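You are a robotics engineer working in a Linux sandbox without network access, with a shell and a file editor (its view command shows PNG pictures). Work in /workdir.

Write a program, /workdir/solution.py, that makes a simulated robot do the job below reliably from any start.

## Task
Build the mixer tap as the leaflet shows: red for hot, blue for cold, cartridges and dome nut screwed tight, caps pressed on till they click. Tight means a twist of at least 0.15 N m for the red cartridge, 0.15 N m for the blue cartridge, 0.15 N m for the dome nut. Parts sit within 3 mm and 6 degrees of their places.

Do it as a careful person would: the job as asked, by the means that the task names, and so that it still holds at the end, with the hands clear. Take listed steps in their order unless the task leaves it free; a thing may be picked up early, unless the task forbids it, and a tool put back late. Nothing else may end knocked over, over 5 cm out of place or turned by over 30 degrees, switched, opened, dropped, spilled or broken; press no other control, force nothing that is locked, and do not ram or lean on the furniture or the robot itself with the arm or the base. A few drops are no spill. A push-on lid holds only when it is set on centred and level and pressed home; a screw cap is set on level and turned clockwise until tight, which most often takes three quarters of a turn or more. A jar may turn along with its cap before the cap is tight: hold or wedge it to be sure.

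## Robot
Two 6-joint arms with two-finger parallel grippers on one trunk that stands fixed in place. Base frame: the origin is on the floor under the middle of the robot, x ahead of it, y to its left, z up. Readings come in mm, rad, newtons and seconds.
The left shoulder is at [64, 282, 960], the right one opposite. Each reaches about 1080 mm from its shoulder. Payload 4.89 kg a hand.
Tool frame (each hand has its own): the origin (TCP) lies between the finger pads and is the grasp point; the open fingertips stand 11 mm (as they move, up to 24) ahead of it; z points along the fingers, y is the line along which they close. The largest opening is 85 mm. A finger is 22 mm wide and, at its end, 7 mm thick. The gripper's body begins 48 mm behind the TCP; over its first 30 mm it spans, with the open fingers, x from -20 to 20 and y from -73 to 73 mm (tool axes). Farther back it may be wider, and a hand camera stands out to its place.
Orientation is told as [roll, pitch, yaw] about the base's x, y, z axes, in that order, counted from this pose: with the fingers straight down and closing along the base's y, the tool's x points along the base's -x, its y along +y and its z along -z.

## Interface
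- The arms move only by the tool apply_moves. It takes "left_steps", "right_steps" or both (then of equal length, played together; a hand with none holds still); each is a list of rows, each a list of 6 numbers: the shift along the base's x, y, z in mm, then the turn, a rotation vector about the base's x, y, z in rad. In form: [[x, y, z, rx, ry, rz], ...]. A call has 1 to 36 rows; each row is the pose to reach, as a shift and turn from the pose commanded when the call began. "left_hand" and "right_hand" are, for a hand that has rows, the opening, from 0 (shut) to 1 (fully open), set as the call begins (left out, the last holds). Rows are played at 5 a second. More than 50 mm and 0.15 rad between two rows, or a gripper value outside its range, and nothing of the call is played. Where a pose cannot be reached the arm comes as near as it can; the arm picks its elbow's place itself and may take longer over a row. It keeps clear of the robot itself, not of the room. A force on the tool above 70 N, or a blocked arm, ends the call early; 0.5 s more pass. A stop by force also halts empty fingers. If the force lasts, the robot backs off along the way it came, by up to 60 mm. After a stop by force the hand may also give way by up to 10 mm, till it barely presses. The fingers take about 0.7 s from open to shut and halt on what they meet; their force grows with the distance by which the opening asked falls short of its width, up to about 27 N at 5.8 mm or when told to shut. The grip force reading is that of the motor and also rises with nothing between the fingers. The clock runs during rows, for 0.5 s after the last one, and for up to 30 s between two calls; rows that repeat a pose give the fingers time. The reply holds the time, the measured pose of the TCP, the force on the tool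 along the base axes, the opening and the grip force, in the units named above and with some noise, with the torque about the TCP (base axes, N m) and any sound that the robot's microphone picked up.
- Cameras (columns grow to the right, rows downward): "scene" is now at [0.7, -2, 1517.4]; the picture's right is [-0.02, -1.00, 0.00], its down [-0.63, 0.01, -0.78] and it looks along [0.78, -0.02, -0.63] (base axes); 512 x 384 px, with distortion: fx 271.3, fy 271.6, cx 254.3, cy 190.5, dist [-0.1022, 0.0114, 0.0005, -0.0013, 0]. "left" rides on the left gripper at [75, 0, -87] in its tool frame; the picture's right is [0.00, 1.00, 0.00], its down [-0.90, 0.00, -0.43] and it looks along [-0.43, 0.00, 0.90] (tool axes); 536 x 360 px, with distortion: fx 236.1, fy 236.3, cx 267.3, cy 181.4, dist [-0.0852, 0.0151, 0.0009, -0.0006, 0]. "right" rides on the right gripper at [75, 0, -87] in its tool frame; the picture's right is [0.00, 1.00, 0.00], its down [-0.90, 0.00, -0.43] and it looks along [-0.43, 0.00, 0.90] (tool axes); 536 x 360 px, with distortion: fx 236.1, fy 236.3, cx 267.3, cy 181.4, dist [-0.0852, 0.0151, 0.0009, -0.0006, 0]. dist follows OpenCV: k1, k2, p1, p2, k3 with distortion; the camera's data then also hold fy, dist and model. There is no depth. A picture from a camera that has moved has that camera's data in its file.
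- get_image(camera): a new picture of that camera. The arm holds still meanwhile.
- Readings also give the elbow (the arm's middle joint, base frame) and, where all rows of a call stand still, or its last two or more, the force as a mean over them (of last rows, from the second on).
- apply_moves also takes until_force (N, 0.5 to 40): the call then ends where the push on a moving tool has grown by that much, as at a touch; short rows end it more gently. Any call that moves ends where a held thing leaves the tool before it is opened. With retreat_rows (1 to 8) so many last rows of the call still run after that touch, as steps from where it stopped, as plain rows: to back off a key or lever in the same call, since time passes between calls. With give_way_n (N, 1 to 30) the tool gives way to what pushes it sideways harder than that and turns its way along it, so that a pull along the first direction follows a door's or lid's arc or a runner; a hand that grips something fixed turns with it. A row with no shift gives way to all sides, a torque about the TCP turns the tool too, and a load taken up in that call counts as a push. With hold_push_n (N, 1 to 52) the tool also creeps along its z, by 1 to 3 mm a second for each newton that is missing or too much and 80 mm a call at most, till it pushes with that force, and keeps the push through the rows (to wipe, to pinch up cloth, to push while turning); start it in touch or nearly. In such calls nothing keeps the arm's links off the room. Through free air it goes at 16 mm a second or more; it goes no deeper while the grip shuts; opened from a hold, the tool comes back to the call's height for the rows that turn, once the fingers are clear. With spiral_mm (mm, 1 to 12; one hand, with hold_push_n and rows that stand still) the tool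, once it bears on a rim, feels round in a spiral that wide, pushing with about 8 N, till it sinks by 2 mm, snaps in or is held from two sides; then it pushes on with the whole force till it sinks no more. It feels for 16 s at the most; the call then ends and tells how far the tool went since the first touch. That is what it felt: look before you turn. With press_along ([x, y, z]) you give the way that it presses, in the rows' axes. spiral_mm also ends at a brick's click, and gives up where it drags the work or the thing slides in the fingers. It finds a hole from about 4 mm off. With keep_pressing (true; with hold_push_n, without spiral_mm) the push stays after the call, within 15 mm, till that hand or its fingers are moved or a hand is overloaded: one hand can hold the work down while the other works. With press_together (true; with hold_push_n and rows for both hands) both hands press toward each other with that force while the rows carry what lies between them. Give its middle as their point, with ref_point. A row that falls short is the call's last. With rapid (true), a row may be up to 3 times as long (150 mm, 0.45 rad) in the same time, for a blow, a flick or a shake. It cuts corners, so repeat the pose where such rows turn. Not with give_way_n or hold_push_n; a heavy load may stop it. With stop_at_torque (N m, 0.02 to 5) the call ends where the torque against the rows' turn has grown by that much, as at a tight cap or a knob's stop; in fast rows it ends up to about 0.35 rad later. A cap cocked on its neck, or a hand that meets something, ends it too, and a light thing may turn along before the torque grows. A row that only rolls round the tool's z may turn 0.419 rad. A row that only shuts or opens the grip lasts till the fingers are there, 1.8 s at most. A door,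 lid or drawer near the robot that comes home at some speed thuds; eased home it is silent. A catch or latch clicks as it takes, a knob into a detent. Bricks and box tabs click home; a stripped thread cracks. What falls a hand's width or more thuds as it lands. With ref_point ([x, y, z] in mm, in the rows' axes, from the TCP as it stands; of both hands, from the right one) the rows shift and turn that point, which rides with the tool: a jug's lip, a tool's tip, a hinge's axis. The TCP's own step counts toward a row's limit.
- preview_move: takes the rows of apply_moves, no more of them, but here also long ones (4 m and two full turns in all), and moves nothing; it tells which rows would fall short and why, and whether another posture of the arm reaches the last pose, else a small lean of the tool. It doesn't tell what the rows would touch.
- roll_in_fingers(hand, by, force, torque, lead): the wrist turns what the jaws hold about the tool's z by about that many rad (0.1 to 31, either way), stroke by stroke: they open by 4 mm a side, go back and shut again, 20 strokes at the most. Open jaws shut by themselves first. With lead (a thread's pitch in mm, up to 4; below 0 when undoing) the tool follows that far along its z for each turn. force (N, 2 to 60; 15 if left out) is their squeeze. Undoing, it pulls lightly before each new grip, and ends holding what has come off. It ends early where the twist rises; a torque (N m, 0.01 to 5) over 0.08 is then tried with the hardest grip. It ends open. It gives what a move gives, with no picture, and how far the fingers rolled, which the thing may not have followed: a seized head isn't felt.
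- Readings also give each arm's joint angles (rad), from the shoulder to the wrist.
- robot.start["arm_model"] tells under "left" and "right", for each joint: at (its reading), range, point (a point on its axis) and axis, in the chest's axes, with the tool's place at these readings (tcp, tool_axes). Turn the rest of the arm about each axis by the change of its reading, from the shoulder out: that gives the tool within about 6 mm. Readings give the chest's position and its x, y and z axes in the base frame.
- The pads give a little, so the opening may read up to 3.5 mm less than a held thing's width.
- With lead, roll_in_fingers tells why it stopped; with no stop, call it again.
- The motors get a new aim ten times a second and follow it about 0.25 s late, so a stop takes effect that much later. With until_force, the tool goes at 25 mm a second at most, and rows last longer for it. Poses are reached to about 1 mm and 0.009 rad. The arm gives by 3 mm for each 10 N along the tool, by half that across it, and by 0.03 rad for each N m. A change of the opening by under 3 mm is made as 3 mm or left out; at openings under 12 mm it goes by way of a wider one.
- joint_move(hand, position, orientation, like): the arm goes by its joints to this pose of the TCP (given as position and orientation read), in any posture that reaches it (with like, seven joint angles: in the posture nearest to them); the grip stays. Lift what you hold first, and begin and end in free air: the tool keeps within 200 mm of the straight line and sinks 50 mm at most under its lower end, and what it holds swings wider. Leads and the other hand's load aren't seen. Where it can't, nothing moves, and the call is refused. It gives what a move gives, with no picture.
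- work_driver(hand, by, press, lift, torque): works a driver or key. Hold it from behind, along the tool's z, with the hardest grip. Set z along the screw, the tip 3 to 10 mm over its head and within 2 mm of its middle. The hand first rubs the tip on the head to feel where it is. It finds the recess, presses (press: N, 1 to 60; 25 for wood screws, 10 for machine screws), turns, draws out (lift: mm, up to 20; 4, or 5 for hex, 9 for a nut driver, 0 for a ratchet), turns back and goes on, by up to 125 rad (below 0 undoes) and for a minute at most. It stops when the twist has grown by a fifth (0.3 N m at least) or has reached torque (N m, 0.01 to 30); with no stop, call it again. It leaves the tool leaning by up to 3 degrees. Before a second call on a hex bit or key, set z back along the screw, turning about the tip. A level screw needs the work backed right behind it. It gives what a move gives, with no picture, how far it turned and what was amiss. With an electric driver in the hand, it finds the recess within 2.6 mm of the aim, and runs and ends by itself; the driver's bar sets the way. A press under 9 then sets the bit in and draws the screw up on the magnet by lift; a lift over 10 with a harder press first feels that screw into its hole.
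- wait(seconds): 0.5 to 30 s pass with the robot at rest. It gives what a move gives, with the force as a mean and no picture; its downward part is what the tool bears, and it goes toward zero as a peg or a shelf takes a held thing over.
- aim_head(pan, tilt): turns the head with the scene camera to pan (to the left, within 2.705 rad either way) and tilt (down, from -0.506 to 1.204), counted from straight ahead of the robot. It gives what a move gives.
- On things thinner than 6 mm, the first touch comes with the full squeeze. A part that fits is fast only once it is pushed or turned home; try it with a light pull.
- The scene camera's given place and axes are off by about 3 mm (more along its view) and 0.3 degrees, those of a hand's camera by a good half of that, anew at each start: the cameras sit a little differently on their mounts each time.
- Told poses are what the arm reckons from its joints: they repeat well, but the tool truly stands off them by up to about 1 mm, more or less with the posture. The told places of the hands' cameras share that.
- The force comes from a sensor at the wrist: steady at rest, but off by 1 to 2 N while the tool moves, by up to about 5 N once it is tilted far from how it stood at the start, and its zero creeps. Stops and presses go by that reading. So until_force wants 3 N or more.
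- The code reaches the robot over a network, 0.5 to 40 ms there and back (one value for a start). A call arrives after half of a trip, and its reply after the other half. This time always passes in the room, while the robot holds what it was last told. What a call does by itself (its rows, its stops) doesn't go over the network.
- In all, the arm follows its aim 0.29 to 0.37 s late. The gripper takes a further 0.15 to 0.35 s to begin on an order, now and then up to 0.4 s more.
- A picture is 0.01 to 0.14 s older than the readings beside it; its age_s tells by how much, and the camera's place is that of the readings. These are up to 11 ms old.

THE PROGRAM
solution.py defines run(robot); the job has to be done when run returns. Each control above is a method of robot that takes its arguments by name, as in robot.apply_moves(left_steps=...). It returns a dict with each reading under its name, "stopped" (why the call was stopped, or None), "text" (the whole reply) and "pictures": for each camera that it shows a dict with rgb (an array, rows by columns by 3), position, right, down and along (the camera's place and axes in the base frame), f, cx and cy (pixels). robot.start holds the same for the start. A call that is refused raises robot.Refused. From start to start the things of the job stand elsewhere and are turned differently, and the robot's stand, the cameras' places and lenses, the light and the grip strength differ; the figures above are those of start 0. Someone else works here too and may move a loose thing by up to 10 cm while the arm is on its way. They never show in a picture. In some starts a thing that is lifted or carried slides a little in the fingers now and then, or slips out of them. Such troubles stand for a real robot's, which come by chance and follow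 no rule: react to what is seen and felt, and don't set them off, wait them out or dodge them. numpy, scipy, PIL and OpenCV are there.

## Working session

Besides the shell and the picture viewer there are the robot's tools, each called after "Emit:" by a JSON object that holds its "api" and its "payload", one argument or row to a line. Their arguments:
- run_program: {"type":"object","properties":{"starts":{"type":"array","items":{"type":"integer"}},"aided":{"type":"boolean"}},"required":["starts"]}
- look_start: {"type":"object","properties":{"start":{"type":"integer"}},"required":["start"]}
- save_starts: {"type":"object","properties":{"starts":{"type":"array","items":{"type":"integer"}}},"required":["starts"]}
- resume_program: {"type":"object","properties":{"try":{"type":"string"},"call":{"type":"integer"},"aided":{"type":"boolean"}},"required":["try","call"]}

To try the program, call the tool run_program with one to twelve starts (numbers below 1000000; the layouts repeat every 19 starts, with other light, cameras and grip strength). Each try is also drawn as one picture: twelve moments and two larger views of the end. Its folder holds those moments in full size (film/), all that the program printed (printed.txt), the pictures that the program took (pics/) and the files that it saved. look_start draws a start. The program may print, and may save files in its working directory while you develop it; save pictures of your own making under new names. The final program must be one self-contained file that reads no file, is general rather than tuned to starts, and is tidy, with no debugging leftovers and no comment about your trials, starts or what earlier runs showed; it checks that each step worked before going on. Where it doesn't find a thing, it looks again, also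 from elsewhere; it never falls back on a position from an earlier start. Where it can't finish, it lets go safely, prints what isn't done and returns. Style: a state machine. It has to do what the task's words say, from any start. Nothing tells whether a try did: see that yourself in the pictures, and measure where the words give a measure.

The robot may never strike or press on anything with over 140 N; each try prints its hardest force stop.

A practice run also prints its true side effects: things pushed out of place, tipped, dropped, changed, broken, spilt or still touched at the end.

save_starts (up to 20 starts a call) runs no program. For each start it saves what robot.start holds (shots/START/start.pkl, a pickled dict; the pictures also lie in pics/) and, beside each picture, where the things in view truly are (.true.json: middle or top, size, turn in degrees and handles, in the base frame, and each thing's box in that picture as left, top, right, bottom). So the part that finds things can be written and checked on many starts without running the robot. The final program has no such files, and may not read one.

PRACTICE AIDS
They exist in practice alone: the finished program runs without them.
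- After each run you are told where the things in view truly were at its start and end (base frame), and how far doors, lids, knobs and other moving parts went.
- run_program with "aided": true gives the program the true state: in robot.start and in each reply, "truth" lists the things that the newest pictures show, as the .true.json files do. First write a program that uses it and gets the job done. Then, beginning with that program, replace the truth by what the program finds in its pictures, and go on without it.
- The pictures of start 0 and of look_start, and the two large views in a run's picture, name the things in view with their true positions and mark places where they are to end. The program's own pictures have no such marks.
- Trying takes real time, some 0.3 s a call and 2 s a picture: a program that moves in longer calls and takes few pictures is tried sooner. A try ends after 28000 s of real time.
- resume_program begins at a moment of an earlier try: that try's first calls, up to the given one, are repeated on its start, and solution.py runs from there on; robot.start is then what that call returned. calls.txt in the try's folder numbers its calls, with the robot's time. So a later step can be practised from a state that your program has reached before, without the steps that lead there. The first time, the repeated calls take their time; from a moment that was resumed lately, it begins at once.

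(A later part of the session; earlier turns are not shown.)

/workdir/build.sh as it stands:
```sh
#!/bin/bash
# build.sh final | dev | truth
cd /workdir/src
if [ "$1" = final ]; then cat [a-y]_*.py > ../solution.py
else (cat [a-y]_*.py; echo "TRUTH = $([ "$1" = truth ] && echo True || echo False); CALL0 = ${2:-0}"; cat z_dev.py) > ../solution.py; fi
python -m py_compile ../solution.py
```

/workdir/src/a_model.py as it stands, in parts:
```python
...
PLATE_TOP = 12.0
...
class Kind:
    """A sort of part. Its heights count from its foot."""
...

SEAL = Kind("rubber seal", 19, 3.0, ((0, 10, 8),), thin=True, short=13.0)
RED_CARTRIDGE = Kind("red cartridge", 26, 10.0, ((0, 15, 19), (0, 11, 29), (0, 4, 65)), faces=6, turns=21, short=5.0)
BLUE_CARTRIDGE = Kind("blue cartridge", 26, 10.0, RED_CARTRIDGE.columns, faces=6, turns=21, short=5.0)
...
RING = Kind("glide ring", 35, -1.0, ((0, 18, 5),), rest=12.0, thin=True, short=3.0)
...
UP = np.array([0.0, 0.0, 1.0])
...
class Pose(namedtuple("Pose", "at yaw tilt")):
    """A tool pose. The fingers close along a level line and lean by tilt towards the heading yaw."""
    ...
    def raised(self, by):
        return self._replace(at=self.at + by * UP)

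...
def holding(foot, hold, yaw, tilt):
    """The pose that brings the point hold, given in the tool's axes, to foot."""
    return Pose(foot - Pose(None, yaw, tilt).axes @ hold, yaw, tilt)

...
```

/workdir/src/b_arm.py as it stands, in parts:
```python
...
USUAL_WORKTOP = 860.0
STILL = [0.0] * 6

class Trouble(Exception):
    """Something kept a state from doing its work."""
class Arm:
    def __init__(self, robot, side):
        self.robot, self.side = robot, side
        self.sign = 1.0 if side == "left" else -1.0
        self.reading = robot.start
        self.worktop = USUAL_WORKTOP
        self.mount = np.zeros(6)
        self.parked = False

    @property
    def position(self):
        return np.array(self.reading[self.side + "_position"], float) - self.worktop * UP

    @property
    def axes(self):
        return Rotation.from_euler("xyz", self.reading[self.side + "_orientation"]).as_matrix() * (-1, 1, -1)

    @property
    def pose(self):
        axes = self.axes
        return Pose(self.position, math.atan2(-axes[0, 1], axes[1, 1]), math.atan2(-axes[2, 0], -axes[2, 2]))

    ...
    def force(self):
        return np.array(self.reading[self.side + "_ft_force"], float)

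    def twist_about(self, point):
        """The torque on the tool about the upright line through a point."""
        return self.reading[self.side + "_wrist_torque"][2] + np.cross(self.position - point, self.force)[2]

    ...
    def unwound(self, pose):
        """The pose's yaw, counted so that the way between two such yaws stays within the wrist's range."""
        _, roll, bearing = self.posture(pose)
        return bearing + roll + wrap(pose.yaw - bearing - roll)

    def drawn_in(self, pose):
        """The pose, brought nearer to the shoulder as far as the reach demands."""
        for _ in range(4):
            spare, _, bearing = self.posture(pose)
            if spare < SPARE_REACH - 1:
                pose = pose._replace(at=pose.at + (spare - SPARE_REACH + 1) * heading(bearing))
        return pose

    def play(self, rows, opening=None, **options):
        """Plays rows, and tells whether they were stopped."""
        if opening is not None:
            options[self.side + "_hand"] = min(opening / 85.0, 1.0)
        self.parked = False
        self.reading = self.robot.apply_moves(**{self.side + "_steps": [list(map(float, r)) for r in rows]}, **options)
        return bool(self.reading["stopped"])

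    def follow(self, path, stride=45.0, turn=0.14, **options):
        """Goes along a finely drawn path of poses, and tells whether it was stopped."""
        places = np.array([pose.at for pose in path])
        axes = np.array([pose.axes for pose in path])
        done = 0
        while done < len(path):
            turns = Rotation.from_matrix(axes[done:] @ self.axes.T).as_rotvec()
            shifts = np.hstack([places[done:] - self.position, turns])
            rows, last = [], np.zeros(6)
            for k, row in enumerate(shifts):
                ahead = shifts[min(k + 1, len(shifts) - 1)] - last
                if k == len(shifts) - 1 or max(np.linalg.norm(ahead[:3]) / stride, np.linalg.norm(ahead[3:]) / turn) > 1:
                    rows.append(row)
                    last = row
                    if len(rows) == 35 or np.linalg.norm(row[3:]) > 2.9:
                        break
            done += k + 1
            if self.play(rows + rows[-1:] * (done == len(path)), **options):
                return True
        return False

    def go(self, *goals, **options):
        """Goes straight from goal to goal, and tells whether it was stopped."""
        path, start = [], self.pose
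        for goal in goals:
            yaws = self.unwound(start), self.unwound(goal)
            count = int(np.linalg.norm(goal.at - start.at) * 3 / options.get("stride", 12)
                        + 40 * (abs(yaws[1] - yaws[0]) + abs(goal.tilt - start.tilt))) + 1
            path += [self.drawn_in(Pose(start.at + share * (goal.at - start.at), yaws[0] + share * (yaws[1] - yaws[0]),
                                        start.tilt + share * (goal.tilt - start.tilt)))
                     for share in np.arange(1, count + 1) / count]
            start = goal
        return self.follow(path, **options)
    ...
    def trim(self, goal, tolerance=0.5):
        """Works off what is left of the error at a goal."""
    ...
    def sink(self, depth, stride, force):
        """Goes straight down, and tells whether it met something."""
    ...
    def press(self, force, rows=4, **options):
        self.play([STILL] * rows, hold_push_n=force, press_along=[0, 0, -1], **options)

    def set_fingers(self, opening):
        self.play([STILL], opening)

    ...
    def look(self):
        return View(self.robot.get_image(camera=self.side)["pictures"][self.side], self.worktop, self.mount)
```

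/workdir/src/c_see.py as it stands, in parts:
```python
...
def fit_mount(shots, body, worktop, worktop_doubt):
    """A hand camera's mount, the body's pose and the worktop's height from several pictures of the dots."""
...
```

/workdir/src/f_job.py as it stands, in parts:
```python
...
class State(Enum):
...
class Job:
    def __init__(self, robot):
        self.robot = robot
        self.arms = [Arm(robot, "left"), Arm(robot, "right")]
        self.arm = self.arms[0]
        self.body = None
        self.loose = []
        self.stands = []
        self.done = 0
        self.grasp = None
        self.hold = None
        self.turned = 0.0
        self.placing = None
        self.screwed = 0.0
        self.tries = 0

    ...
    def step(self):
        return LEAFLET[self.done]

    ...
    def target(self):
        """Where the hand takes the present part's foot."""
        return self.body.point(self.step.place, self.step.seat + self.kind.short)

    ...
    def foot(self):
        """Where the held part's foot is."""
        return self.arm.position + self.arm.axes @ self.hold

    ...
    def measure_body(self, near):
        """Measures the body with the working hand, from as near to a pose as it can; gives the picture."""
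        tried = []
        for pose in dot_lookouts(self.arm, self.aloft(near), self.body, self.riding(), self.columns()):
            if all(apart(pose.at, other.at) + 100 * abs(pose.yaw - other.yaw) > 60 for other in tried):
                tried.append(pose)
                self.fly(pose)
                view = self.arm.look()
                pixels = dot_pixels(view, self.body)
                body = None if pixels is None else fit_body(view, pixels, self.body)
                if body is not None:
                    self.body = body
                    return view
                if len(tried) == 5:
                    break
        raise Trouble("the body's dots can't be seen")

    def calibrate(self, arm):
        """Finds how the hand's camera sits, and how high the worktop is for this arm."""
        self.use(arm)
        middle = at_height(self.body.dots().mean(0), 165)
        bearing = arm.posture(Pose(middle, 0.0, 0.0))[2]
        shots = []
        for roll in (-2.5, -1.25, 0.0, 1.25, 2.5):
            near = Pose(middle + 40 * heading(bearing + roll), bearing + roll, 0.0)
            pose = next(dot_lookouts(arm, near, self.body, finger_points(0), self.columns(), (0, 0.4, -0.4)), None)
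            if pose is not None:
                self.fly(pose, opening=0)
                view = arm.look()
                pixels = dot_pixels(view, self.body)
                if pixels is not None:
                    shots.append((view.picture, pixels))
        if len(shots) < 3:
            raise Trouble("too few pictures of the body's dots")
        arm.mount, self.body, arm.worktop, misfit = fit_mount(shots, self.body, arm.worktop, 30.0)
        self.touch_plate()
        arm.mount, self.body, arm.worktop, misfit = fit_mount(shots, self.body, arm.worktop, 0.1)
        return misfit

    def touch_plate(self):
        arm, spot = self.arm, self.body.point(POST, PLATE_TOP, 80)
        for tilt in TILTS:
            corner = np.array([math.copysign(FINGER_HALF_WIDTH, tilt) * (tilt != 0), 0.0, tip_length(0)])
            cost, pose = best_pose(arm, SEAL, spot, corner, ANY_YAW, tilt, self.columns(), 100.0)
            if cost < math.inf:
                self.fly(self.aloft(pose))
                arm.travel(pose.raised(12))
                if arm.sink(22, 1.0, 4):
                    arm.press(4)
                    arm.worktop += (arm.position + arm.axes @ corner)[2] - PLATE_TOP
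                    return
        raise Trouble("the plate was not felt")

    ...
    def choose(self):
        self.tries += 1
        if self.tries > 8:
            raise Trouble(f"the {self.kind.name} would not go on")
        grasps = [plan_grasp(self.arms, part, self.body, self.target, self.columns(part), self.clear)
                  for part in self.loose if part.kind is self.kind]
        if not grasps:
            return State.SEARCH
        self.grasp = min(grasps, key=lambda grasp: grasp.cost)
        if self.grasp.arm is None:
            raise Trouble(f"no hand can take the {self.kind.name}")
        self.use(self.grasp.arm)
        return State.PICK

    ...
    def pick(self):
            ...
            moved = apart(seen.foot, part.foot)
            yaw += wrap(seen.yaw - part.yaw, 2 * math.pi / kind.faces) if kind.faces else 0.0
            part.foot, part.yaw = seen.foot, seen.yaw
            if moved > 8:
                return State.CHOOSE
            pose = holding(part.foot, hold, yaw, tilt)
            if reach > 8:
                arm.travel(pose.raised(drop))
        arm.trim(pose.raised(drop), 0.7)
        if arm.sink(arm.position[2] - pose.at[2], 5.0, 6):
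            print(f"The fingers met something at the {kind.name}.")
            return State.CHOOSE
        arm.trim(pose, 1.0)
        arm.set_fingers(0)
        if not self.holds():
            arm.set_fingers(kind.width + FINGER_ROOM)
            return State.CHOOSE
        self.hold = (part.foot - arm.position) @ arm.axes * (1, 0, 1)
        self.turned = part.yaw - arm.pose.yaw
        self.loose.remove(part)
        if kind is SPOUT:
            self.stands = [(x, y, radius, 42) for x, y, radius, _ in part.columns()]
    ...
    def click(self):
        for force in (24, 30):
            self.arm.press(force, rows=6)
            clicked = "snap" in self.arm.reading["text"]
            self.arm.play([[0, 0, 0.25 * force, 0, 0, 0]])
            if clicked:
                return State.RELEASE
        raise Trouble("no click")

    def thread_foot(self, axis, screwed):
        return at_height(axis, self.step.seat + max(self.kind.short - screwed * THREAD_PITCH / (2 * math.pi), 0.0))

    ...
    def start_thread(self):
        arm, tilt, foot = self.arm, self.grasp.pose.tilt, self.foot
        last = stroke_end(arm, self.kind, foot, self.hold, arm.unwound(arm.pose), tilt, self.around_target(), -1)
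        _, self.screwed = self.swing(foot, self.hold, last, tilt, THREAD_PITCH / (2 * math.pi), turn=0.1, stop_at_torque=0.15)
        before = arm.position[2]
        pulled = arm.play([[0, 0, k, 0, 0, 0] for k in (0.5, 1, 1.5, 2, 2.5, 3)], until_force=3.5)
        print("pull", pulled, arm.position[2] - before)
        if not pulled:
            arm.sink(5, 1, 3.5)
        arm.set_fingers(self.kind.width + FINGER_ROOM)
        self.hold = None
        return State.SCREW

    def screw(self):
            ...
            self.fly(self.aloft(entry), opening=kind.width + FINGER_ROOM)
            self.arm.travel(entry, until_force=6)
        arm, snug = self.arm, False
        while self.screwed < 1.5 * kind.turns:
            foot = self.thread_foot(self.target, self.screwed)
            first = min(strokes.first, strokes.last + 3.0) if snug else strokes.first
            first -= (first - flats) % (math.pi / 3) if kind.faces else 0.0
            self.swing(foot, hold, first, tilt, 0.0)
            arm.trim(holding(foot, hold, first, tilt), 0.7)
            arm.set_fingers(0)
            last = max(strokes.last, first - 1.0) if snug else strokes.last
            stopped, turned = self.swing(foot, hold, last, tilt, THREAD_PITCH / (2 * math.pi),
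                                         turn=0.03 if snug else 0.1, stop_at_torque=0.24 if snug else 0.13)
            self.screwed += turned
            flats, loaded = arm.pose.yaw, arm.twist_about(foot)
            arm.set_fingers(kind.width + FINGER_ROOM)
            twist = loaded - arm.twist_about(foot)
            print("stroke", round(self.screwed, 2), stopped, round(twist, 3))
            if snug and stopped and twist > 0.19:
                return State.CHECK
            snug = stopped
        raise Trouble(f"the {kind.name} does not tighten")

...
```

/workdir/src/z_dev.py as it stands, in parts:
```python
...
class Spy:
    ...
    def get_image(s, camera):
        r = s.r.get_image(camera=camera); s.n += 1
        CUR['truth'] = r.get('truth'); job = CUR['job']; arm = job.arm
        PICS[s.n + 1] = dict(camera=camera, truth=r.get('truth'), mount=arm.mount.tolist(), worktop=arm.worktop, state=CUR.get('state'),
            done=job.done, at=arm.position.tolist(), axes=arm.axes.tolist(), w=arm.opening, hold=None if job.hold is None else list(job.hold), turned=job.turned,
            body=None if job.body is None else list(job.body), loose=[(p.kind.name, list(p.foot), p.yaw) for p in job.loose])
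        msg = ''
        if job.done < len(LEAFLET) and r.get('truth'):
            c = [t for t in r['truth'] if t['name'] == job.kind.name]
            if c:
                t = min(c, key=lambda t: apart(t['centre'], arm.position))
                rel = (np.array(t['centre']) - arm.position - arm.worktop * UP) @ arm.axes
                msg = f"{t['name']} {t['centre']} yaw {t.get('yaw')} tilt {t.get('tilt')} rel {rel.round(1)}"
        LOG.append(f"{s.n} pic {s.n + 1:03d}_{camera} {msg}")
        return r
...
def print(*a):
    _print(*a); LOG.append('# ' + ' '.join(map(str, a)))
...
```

View /tmp/a.png

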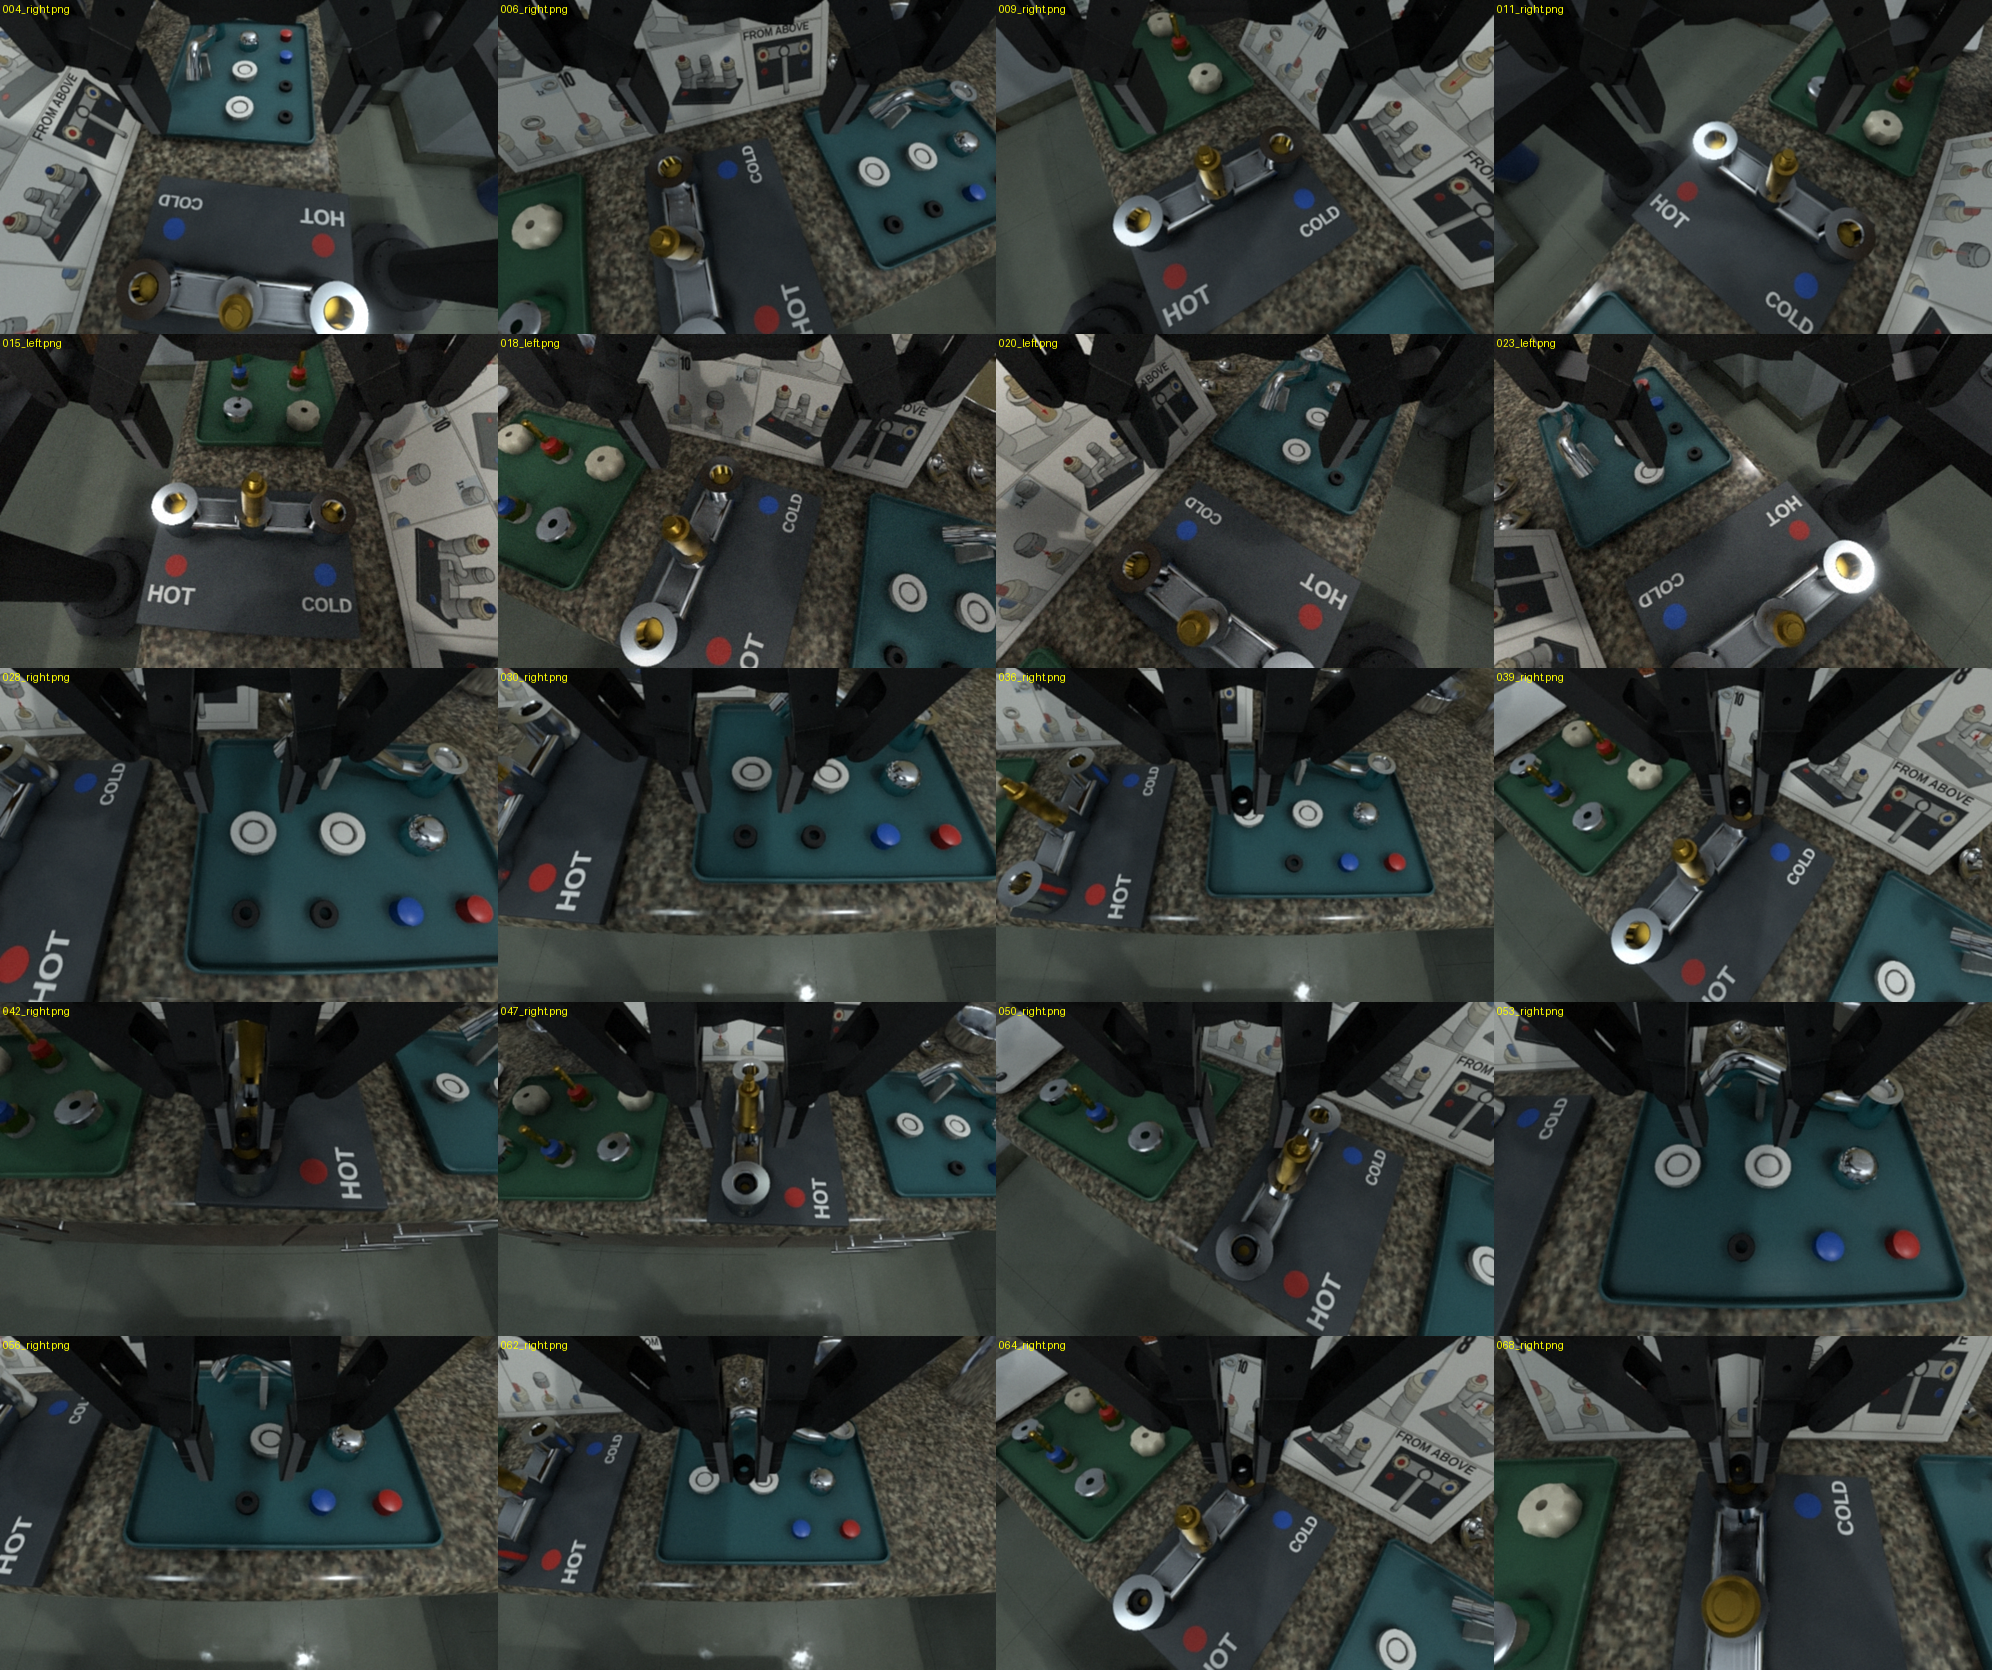

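```bash
cd /workdir/src; python - <<'E'
s=open('b_arm.py').read()
a=s.index('    def play(self'); b=s.index('    def set_fingers')
s=s[:a]+'''    def play(self, rows, opening=None, **options):
        """Plays rows, and tells whether they were stopped."""
        if opening is not None:
            options[self.side + "_hand"] = min(opening / 85.0, 1.0)
        self.reading = self.robot.apply_moves(**{self.side + "_steps": [list(map(float, r)) for r in rows]}, **options)
        self.parked = False
        self.snapped = self.snapped or "snap" in self.reading["text"]
        stopped = bool(self.reading["stopped"])
        if stopped or "hold_push_n" in options:
            self.aim_at, self.aim_axes, self.samples = self.position, self.axes, 0
        else:
            self.aim_at = self.aim_at + rows[-1][:3]
            self.aim_axes = Rotation.from_rotvec(rows[-1][3:]).as_matrix() @ self.aim_axes
        return stopped

    def settle(self):
        """Takes a reading in free air into the belief of where the present command puts the tool."""
        self.samples = min(self.samples + 1, 5)
        self.aim_at = self.aim_at + (self.position - self.aim_at) / self.samples
        error = Rotation.from_matrix(self.axes @ self.aim_axes.T).as_rotvec()
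        self.aim_axes = Rotation.from_rotvec(error / self.samples).as_matrix() @ self.aim_axes

    def follow(self, path, stride=45.0, turn=0.14, **options):
        """Goes along a finely drawn path of poses, and tells whether it was stopped."""
        places = np.array([pose.at for pose in path])
        axes = np.array([pose.axes for pose in path])
        done = 0
        while done < len(path):
            turns = Rotation.from_matrix(axes[done:] @ self.aim_axes.T).as_rotvec()
            shifts = np.hstack([places[done:] - self.aim_at, turns])
            rows, last = [], STILL
            for row, ahead in zip(shifts, [*shifts[1:], None]):
                done += 1
                if (ahead is None or np.linalg.norm((ahead - last)[:3]) > stride
                        or np.linalg.norm((ahead - last)[3:]) > turn):
                    rows.append(row)
                    last = row
                    if len(rows) == 35 or np.linalg.norm(row[3:]) > 2.9:
                        break
            if self.play(rows + rows[-1:] * (done == len(path)), **options):
                return True
        return False

    def go(self, *goals, **options):
        """Goes straight from goal to goal, and tells whether it was stopped."""
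        path, start = [], self.pose._replace(at=self.aim_at)
        for goal in goals:
            yaws = self.unwound(start), self.unwound(goal)
            count = int(np.linalg.norm(goal.at - start.at) * 4 / options.get("stride", 12)
                        + 40 * (abs(yaws[1] - yaws[0]) + abs(goal.tilt - start.tilt))) + 1
            path += [self.drawn_in(Pose(start.at + share * (goal.at - start.at), yaws[0] + share * (yaws[1] - yaws[0]),
                                        start.tilt + share * (goal.tilt - start.tilt)))
                     for share in np.arange(1, count + 1) / count]
            start = goal
        return self.follow(path, **options)

    def travel(self, *goals, **options):
        """Goes through what should be free air."""
        for _ in range(2):
            if self.go(*goals, **options):
                break
            self.settle()
            if np.linalg.norm(self.position - self.drawn_in(goals[-1]).at) < 4:
                return
            goals, self.samples = goals[-1:], 0
            self.settle()
        raise Trouble(f"the {self.side} hand did not get where it was sent")

    def feel(self, goal, stride, force):
        """Goes gently to a goal, and tells whether it met something on the way."""
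        return self.go(goal, stride=stride, until_force=force)

    def feel_round(self):
        """Bears down and feels in a small spiral for the way in."""
        free = self.force[2]
        self.play([STILL] * 4, hold_push_n=10, spiral_mm=4, press_along=[0, 0, -1])
        if self.force[2] - free > 3:
            self.play([np.r_[0.5 * (self.force[2] - free) * UP, 0, 0, 0]])
            self.aim_at = self.position

'''+s[b:]
s=s.replace('STILL = [0.0] * 6','STILL = np.zeros(6)')
s=s.replace('''        self.parked = False

    @property
    def position''','''        self.parked = False
        self.snapped = False
        self.aim_at, self.aim_axes, self.samples = self.position, self.axes, 0

    def set_worktop(self, height):
        self.aim_at = self.aim_at + (self.worktop - height) * UP
        self.worktop = height

    @property
    def position''')
s=s.replace('np.cross(self.position - point, self.force)[2]','np.cross(self.position - point, self.force)[2] / 1000')
open('b_arm.py','w').write(s)
s=open('a_model.py').read()
s=s.replace('SEAL = Kind("rubber seal", 19, 3.0, ((0, 10, 8),), thin=True, short=13.0)','SEAL = Kind("rubber seal", 19, 3.5, ((0, 10, 8),), thin=True, short=13.5)').replace('turns=21','turns=19')
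open('a_model.py','w').write(s)
s=open('f_job.py').read()
s=s.replace('''        arm.mount, self.body, arm.worktop, misfit = fit_mount(shots, self.body, arm.worktop, 30.0)
        self.touch_plate()
        arm.mount, self.body, arm.worktop, misfit = fit_mount(shots, self.body, arm.worktop, 0.1)
''','''        _, self.body, worktop, misfit = fit_mount(shots, self.body, arm.worktop, 30.0)
        arm.set_worktop(worktop)
        self.touch_plate()
        arm.mount, self.body, _, misfit = fit_mount(shots, self.body, arm.worktop, 0.01)
        print("misfit", misfit, len(shots))
''')
s=s.replace('''                if arm.sink(22, 1.0, 4):
                    arm.press(4)
                    arm.worktop += (arm.position + arm.axes @ corner)[2] - PLATE_TOP
''','''                if arm.feel(pose.raised(-10), 1.0, 4):
                    arm.set_worktop(arm.worktop + (arm.position + arm.axes @ corner)[2] - PLATE_TOP)
''')
s=s.replace('''        arm.trim(pose.raised(drop), 0.7)
        if arm.sink(arm.position[2] - pose.at[2], 5.0, 6):
''','''        arm.travel(pose.raised(drop - 8))
        if arm.feel(pose, 5.0, 6):
''').replace('''        arm.trim(pose, 1.0)
''','''        arm.settle()
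''')
a=s.index('        arm.look()\n        arm.trim(hover)'); b=s.index('            self.tries += 1\n            if self.tries > 4')
s=s[:a]+'''        arm.look()
        arm.snapped = False
        entry = max(step.mouth - 12 - target[2], -2.0)
        if not arm.feel(self.placing.raised(entry), 1.5, 5) and entry > 0:
            arm.feel(self.placing.raised(-1.0 if self.kind is not RING else 0.0), 3.0, 5)
        if self.foot[2] > target[2] + 1.5 and self.kind is not SEAL:
            print("spiral", (self.foot - target).round(1))
            arm.feel_round()
        if self.foot[2] > target[2] + 4:
'''+s[b:]
a=s.index('        for force in (24, 30):'); b=s.index('    def thread_foot')
s=s[:a]+'''        arm = self.arm
        if not arm.snapped:
            arm.feel(arm.pose.raised(-16), 1.0, 20)
        if arm.snapped:
            return State.RELEASE
        raise Trouble("no click")

'''+s[b:]
s=s.replace('''        before = arm.position[2]
        pulled = arm.play([[0, 0, k, 0, 0, 0] for k in (0.5, 1, 1.5, 2, 2.5, 3)], until_force=3.5)
        print("pull", pulled, arm.position[2] - before)
        if not pulled:
            arm.sink(5, 1, 3.5)
''','''        pulled = arm.feel(arm.pose.raised(5), 0.7, 4)
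        print("pull", pulled, round(self.screwed, 2))
        if not pulled:
            arm.feel(arm.pose.raised(-7), 1.0, 4)
''')
s=s.replace('''            arm.trim(holding(foot, hold, first, tilt), 0.7)
''','''            arm.settle()
''').replace("twist = loaded - arm.twist_about(foot)","twist = abs(loaded - arm.twist_about(foot))")
s=s.replace("stop_at_torque=0.24 if snug","stop_at_torque=0.26 if snug")
open('f_job.py','w').write(s)
s=open('z_dev.py').read()
s=s.replace("PICS[s.n + 1] =","PICS[len(PICS)] =").replace("pic {s.n + 1:03d}_{camera}","pic #{len(PICS) - 1}")
open('z_dev.py','w').write(s)
E
cd ..; ./build.sh truth; head -12 runs/012_start13/calls.txt | tr '\n' ';'
```

```text
1 2.4 s apply_moves;2 7.9 s apply_moves;3 7.9 s get_image;4 10.8 s apply_moves;5 10.8 s get_image;6 13.6 s apply_moves;7 13.7 s get_image;8 15.9 s apply_moves;9 15.9 s get_image;10 19.4 s apply_moves;11 19.4 s get_image;12 24.5 s apply_moves;
```

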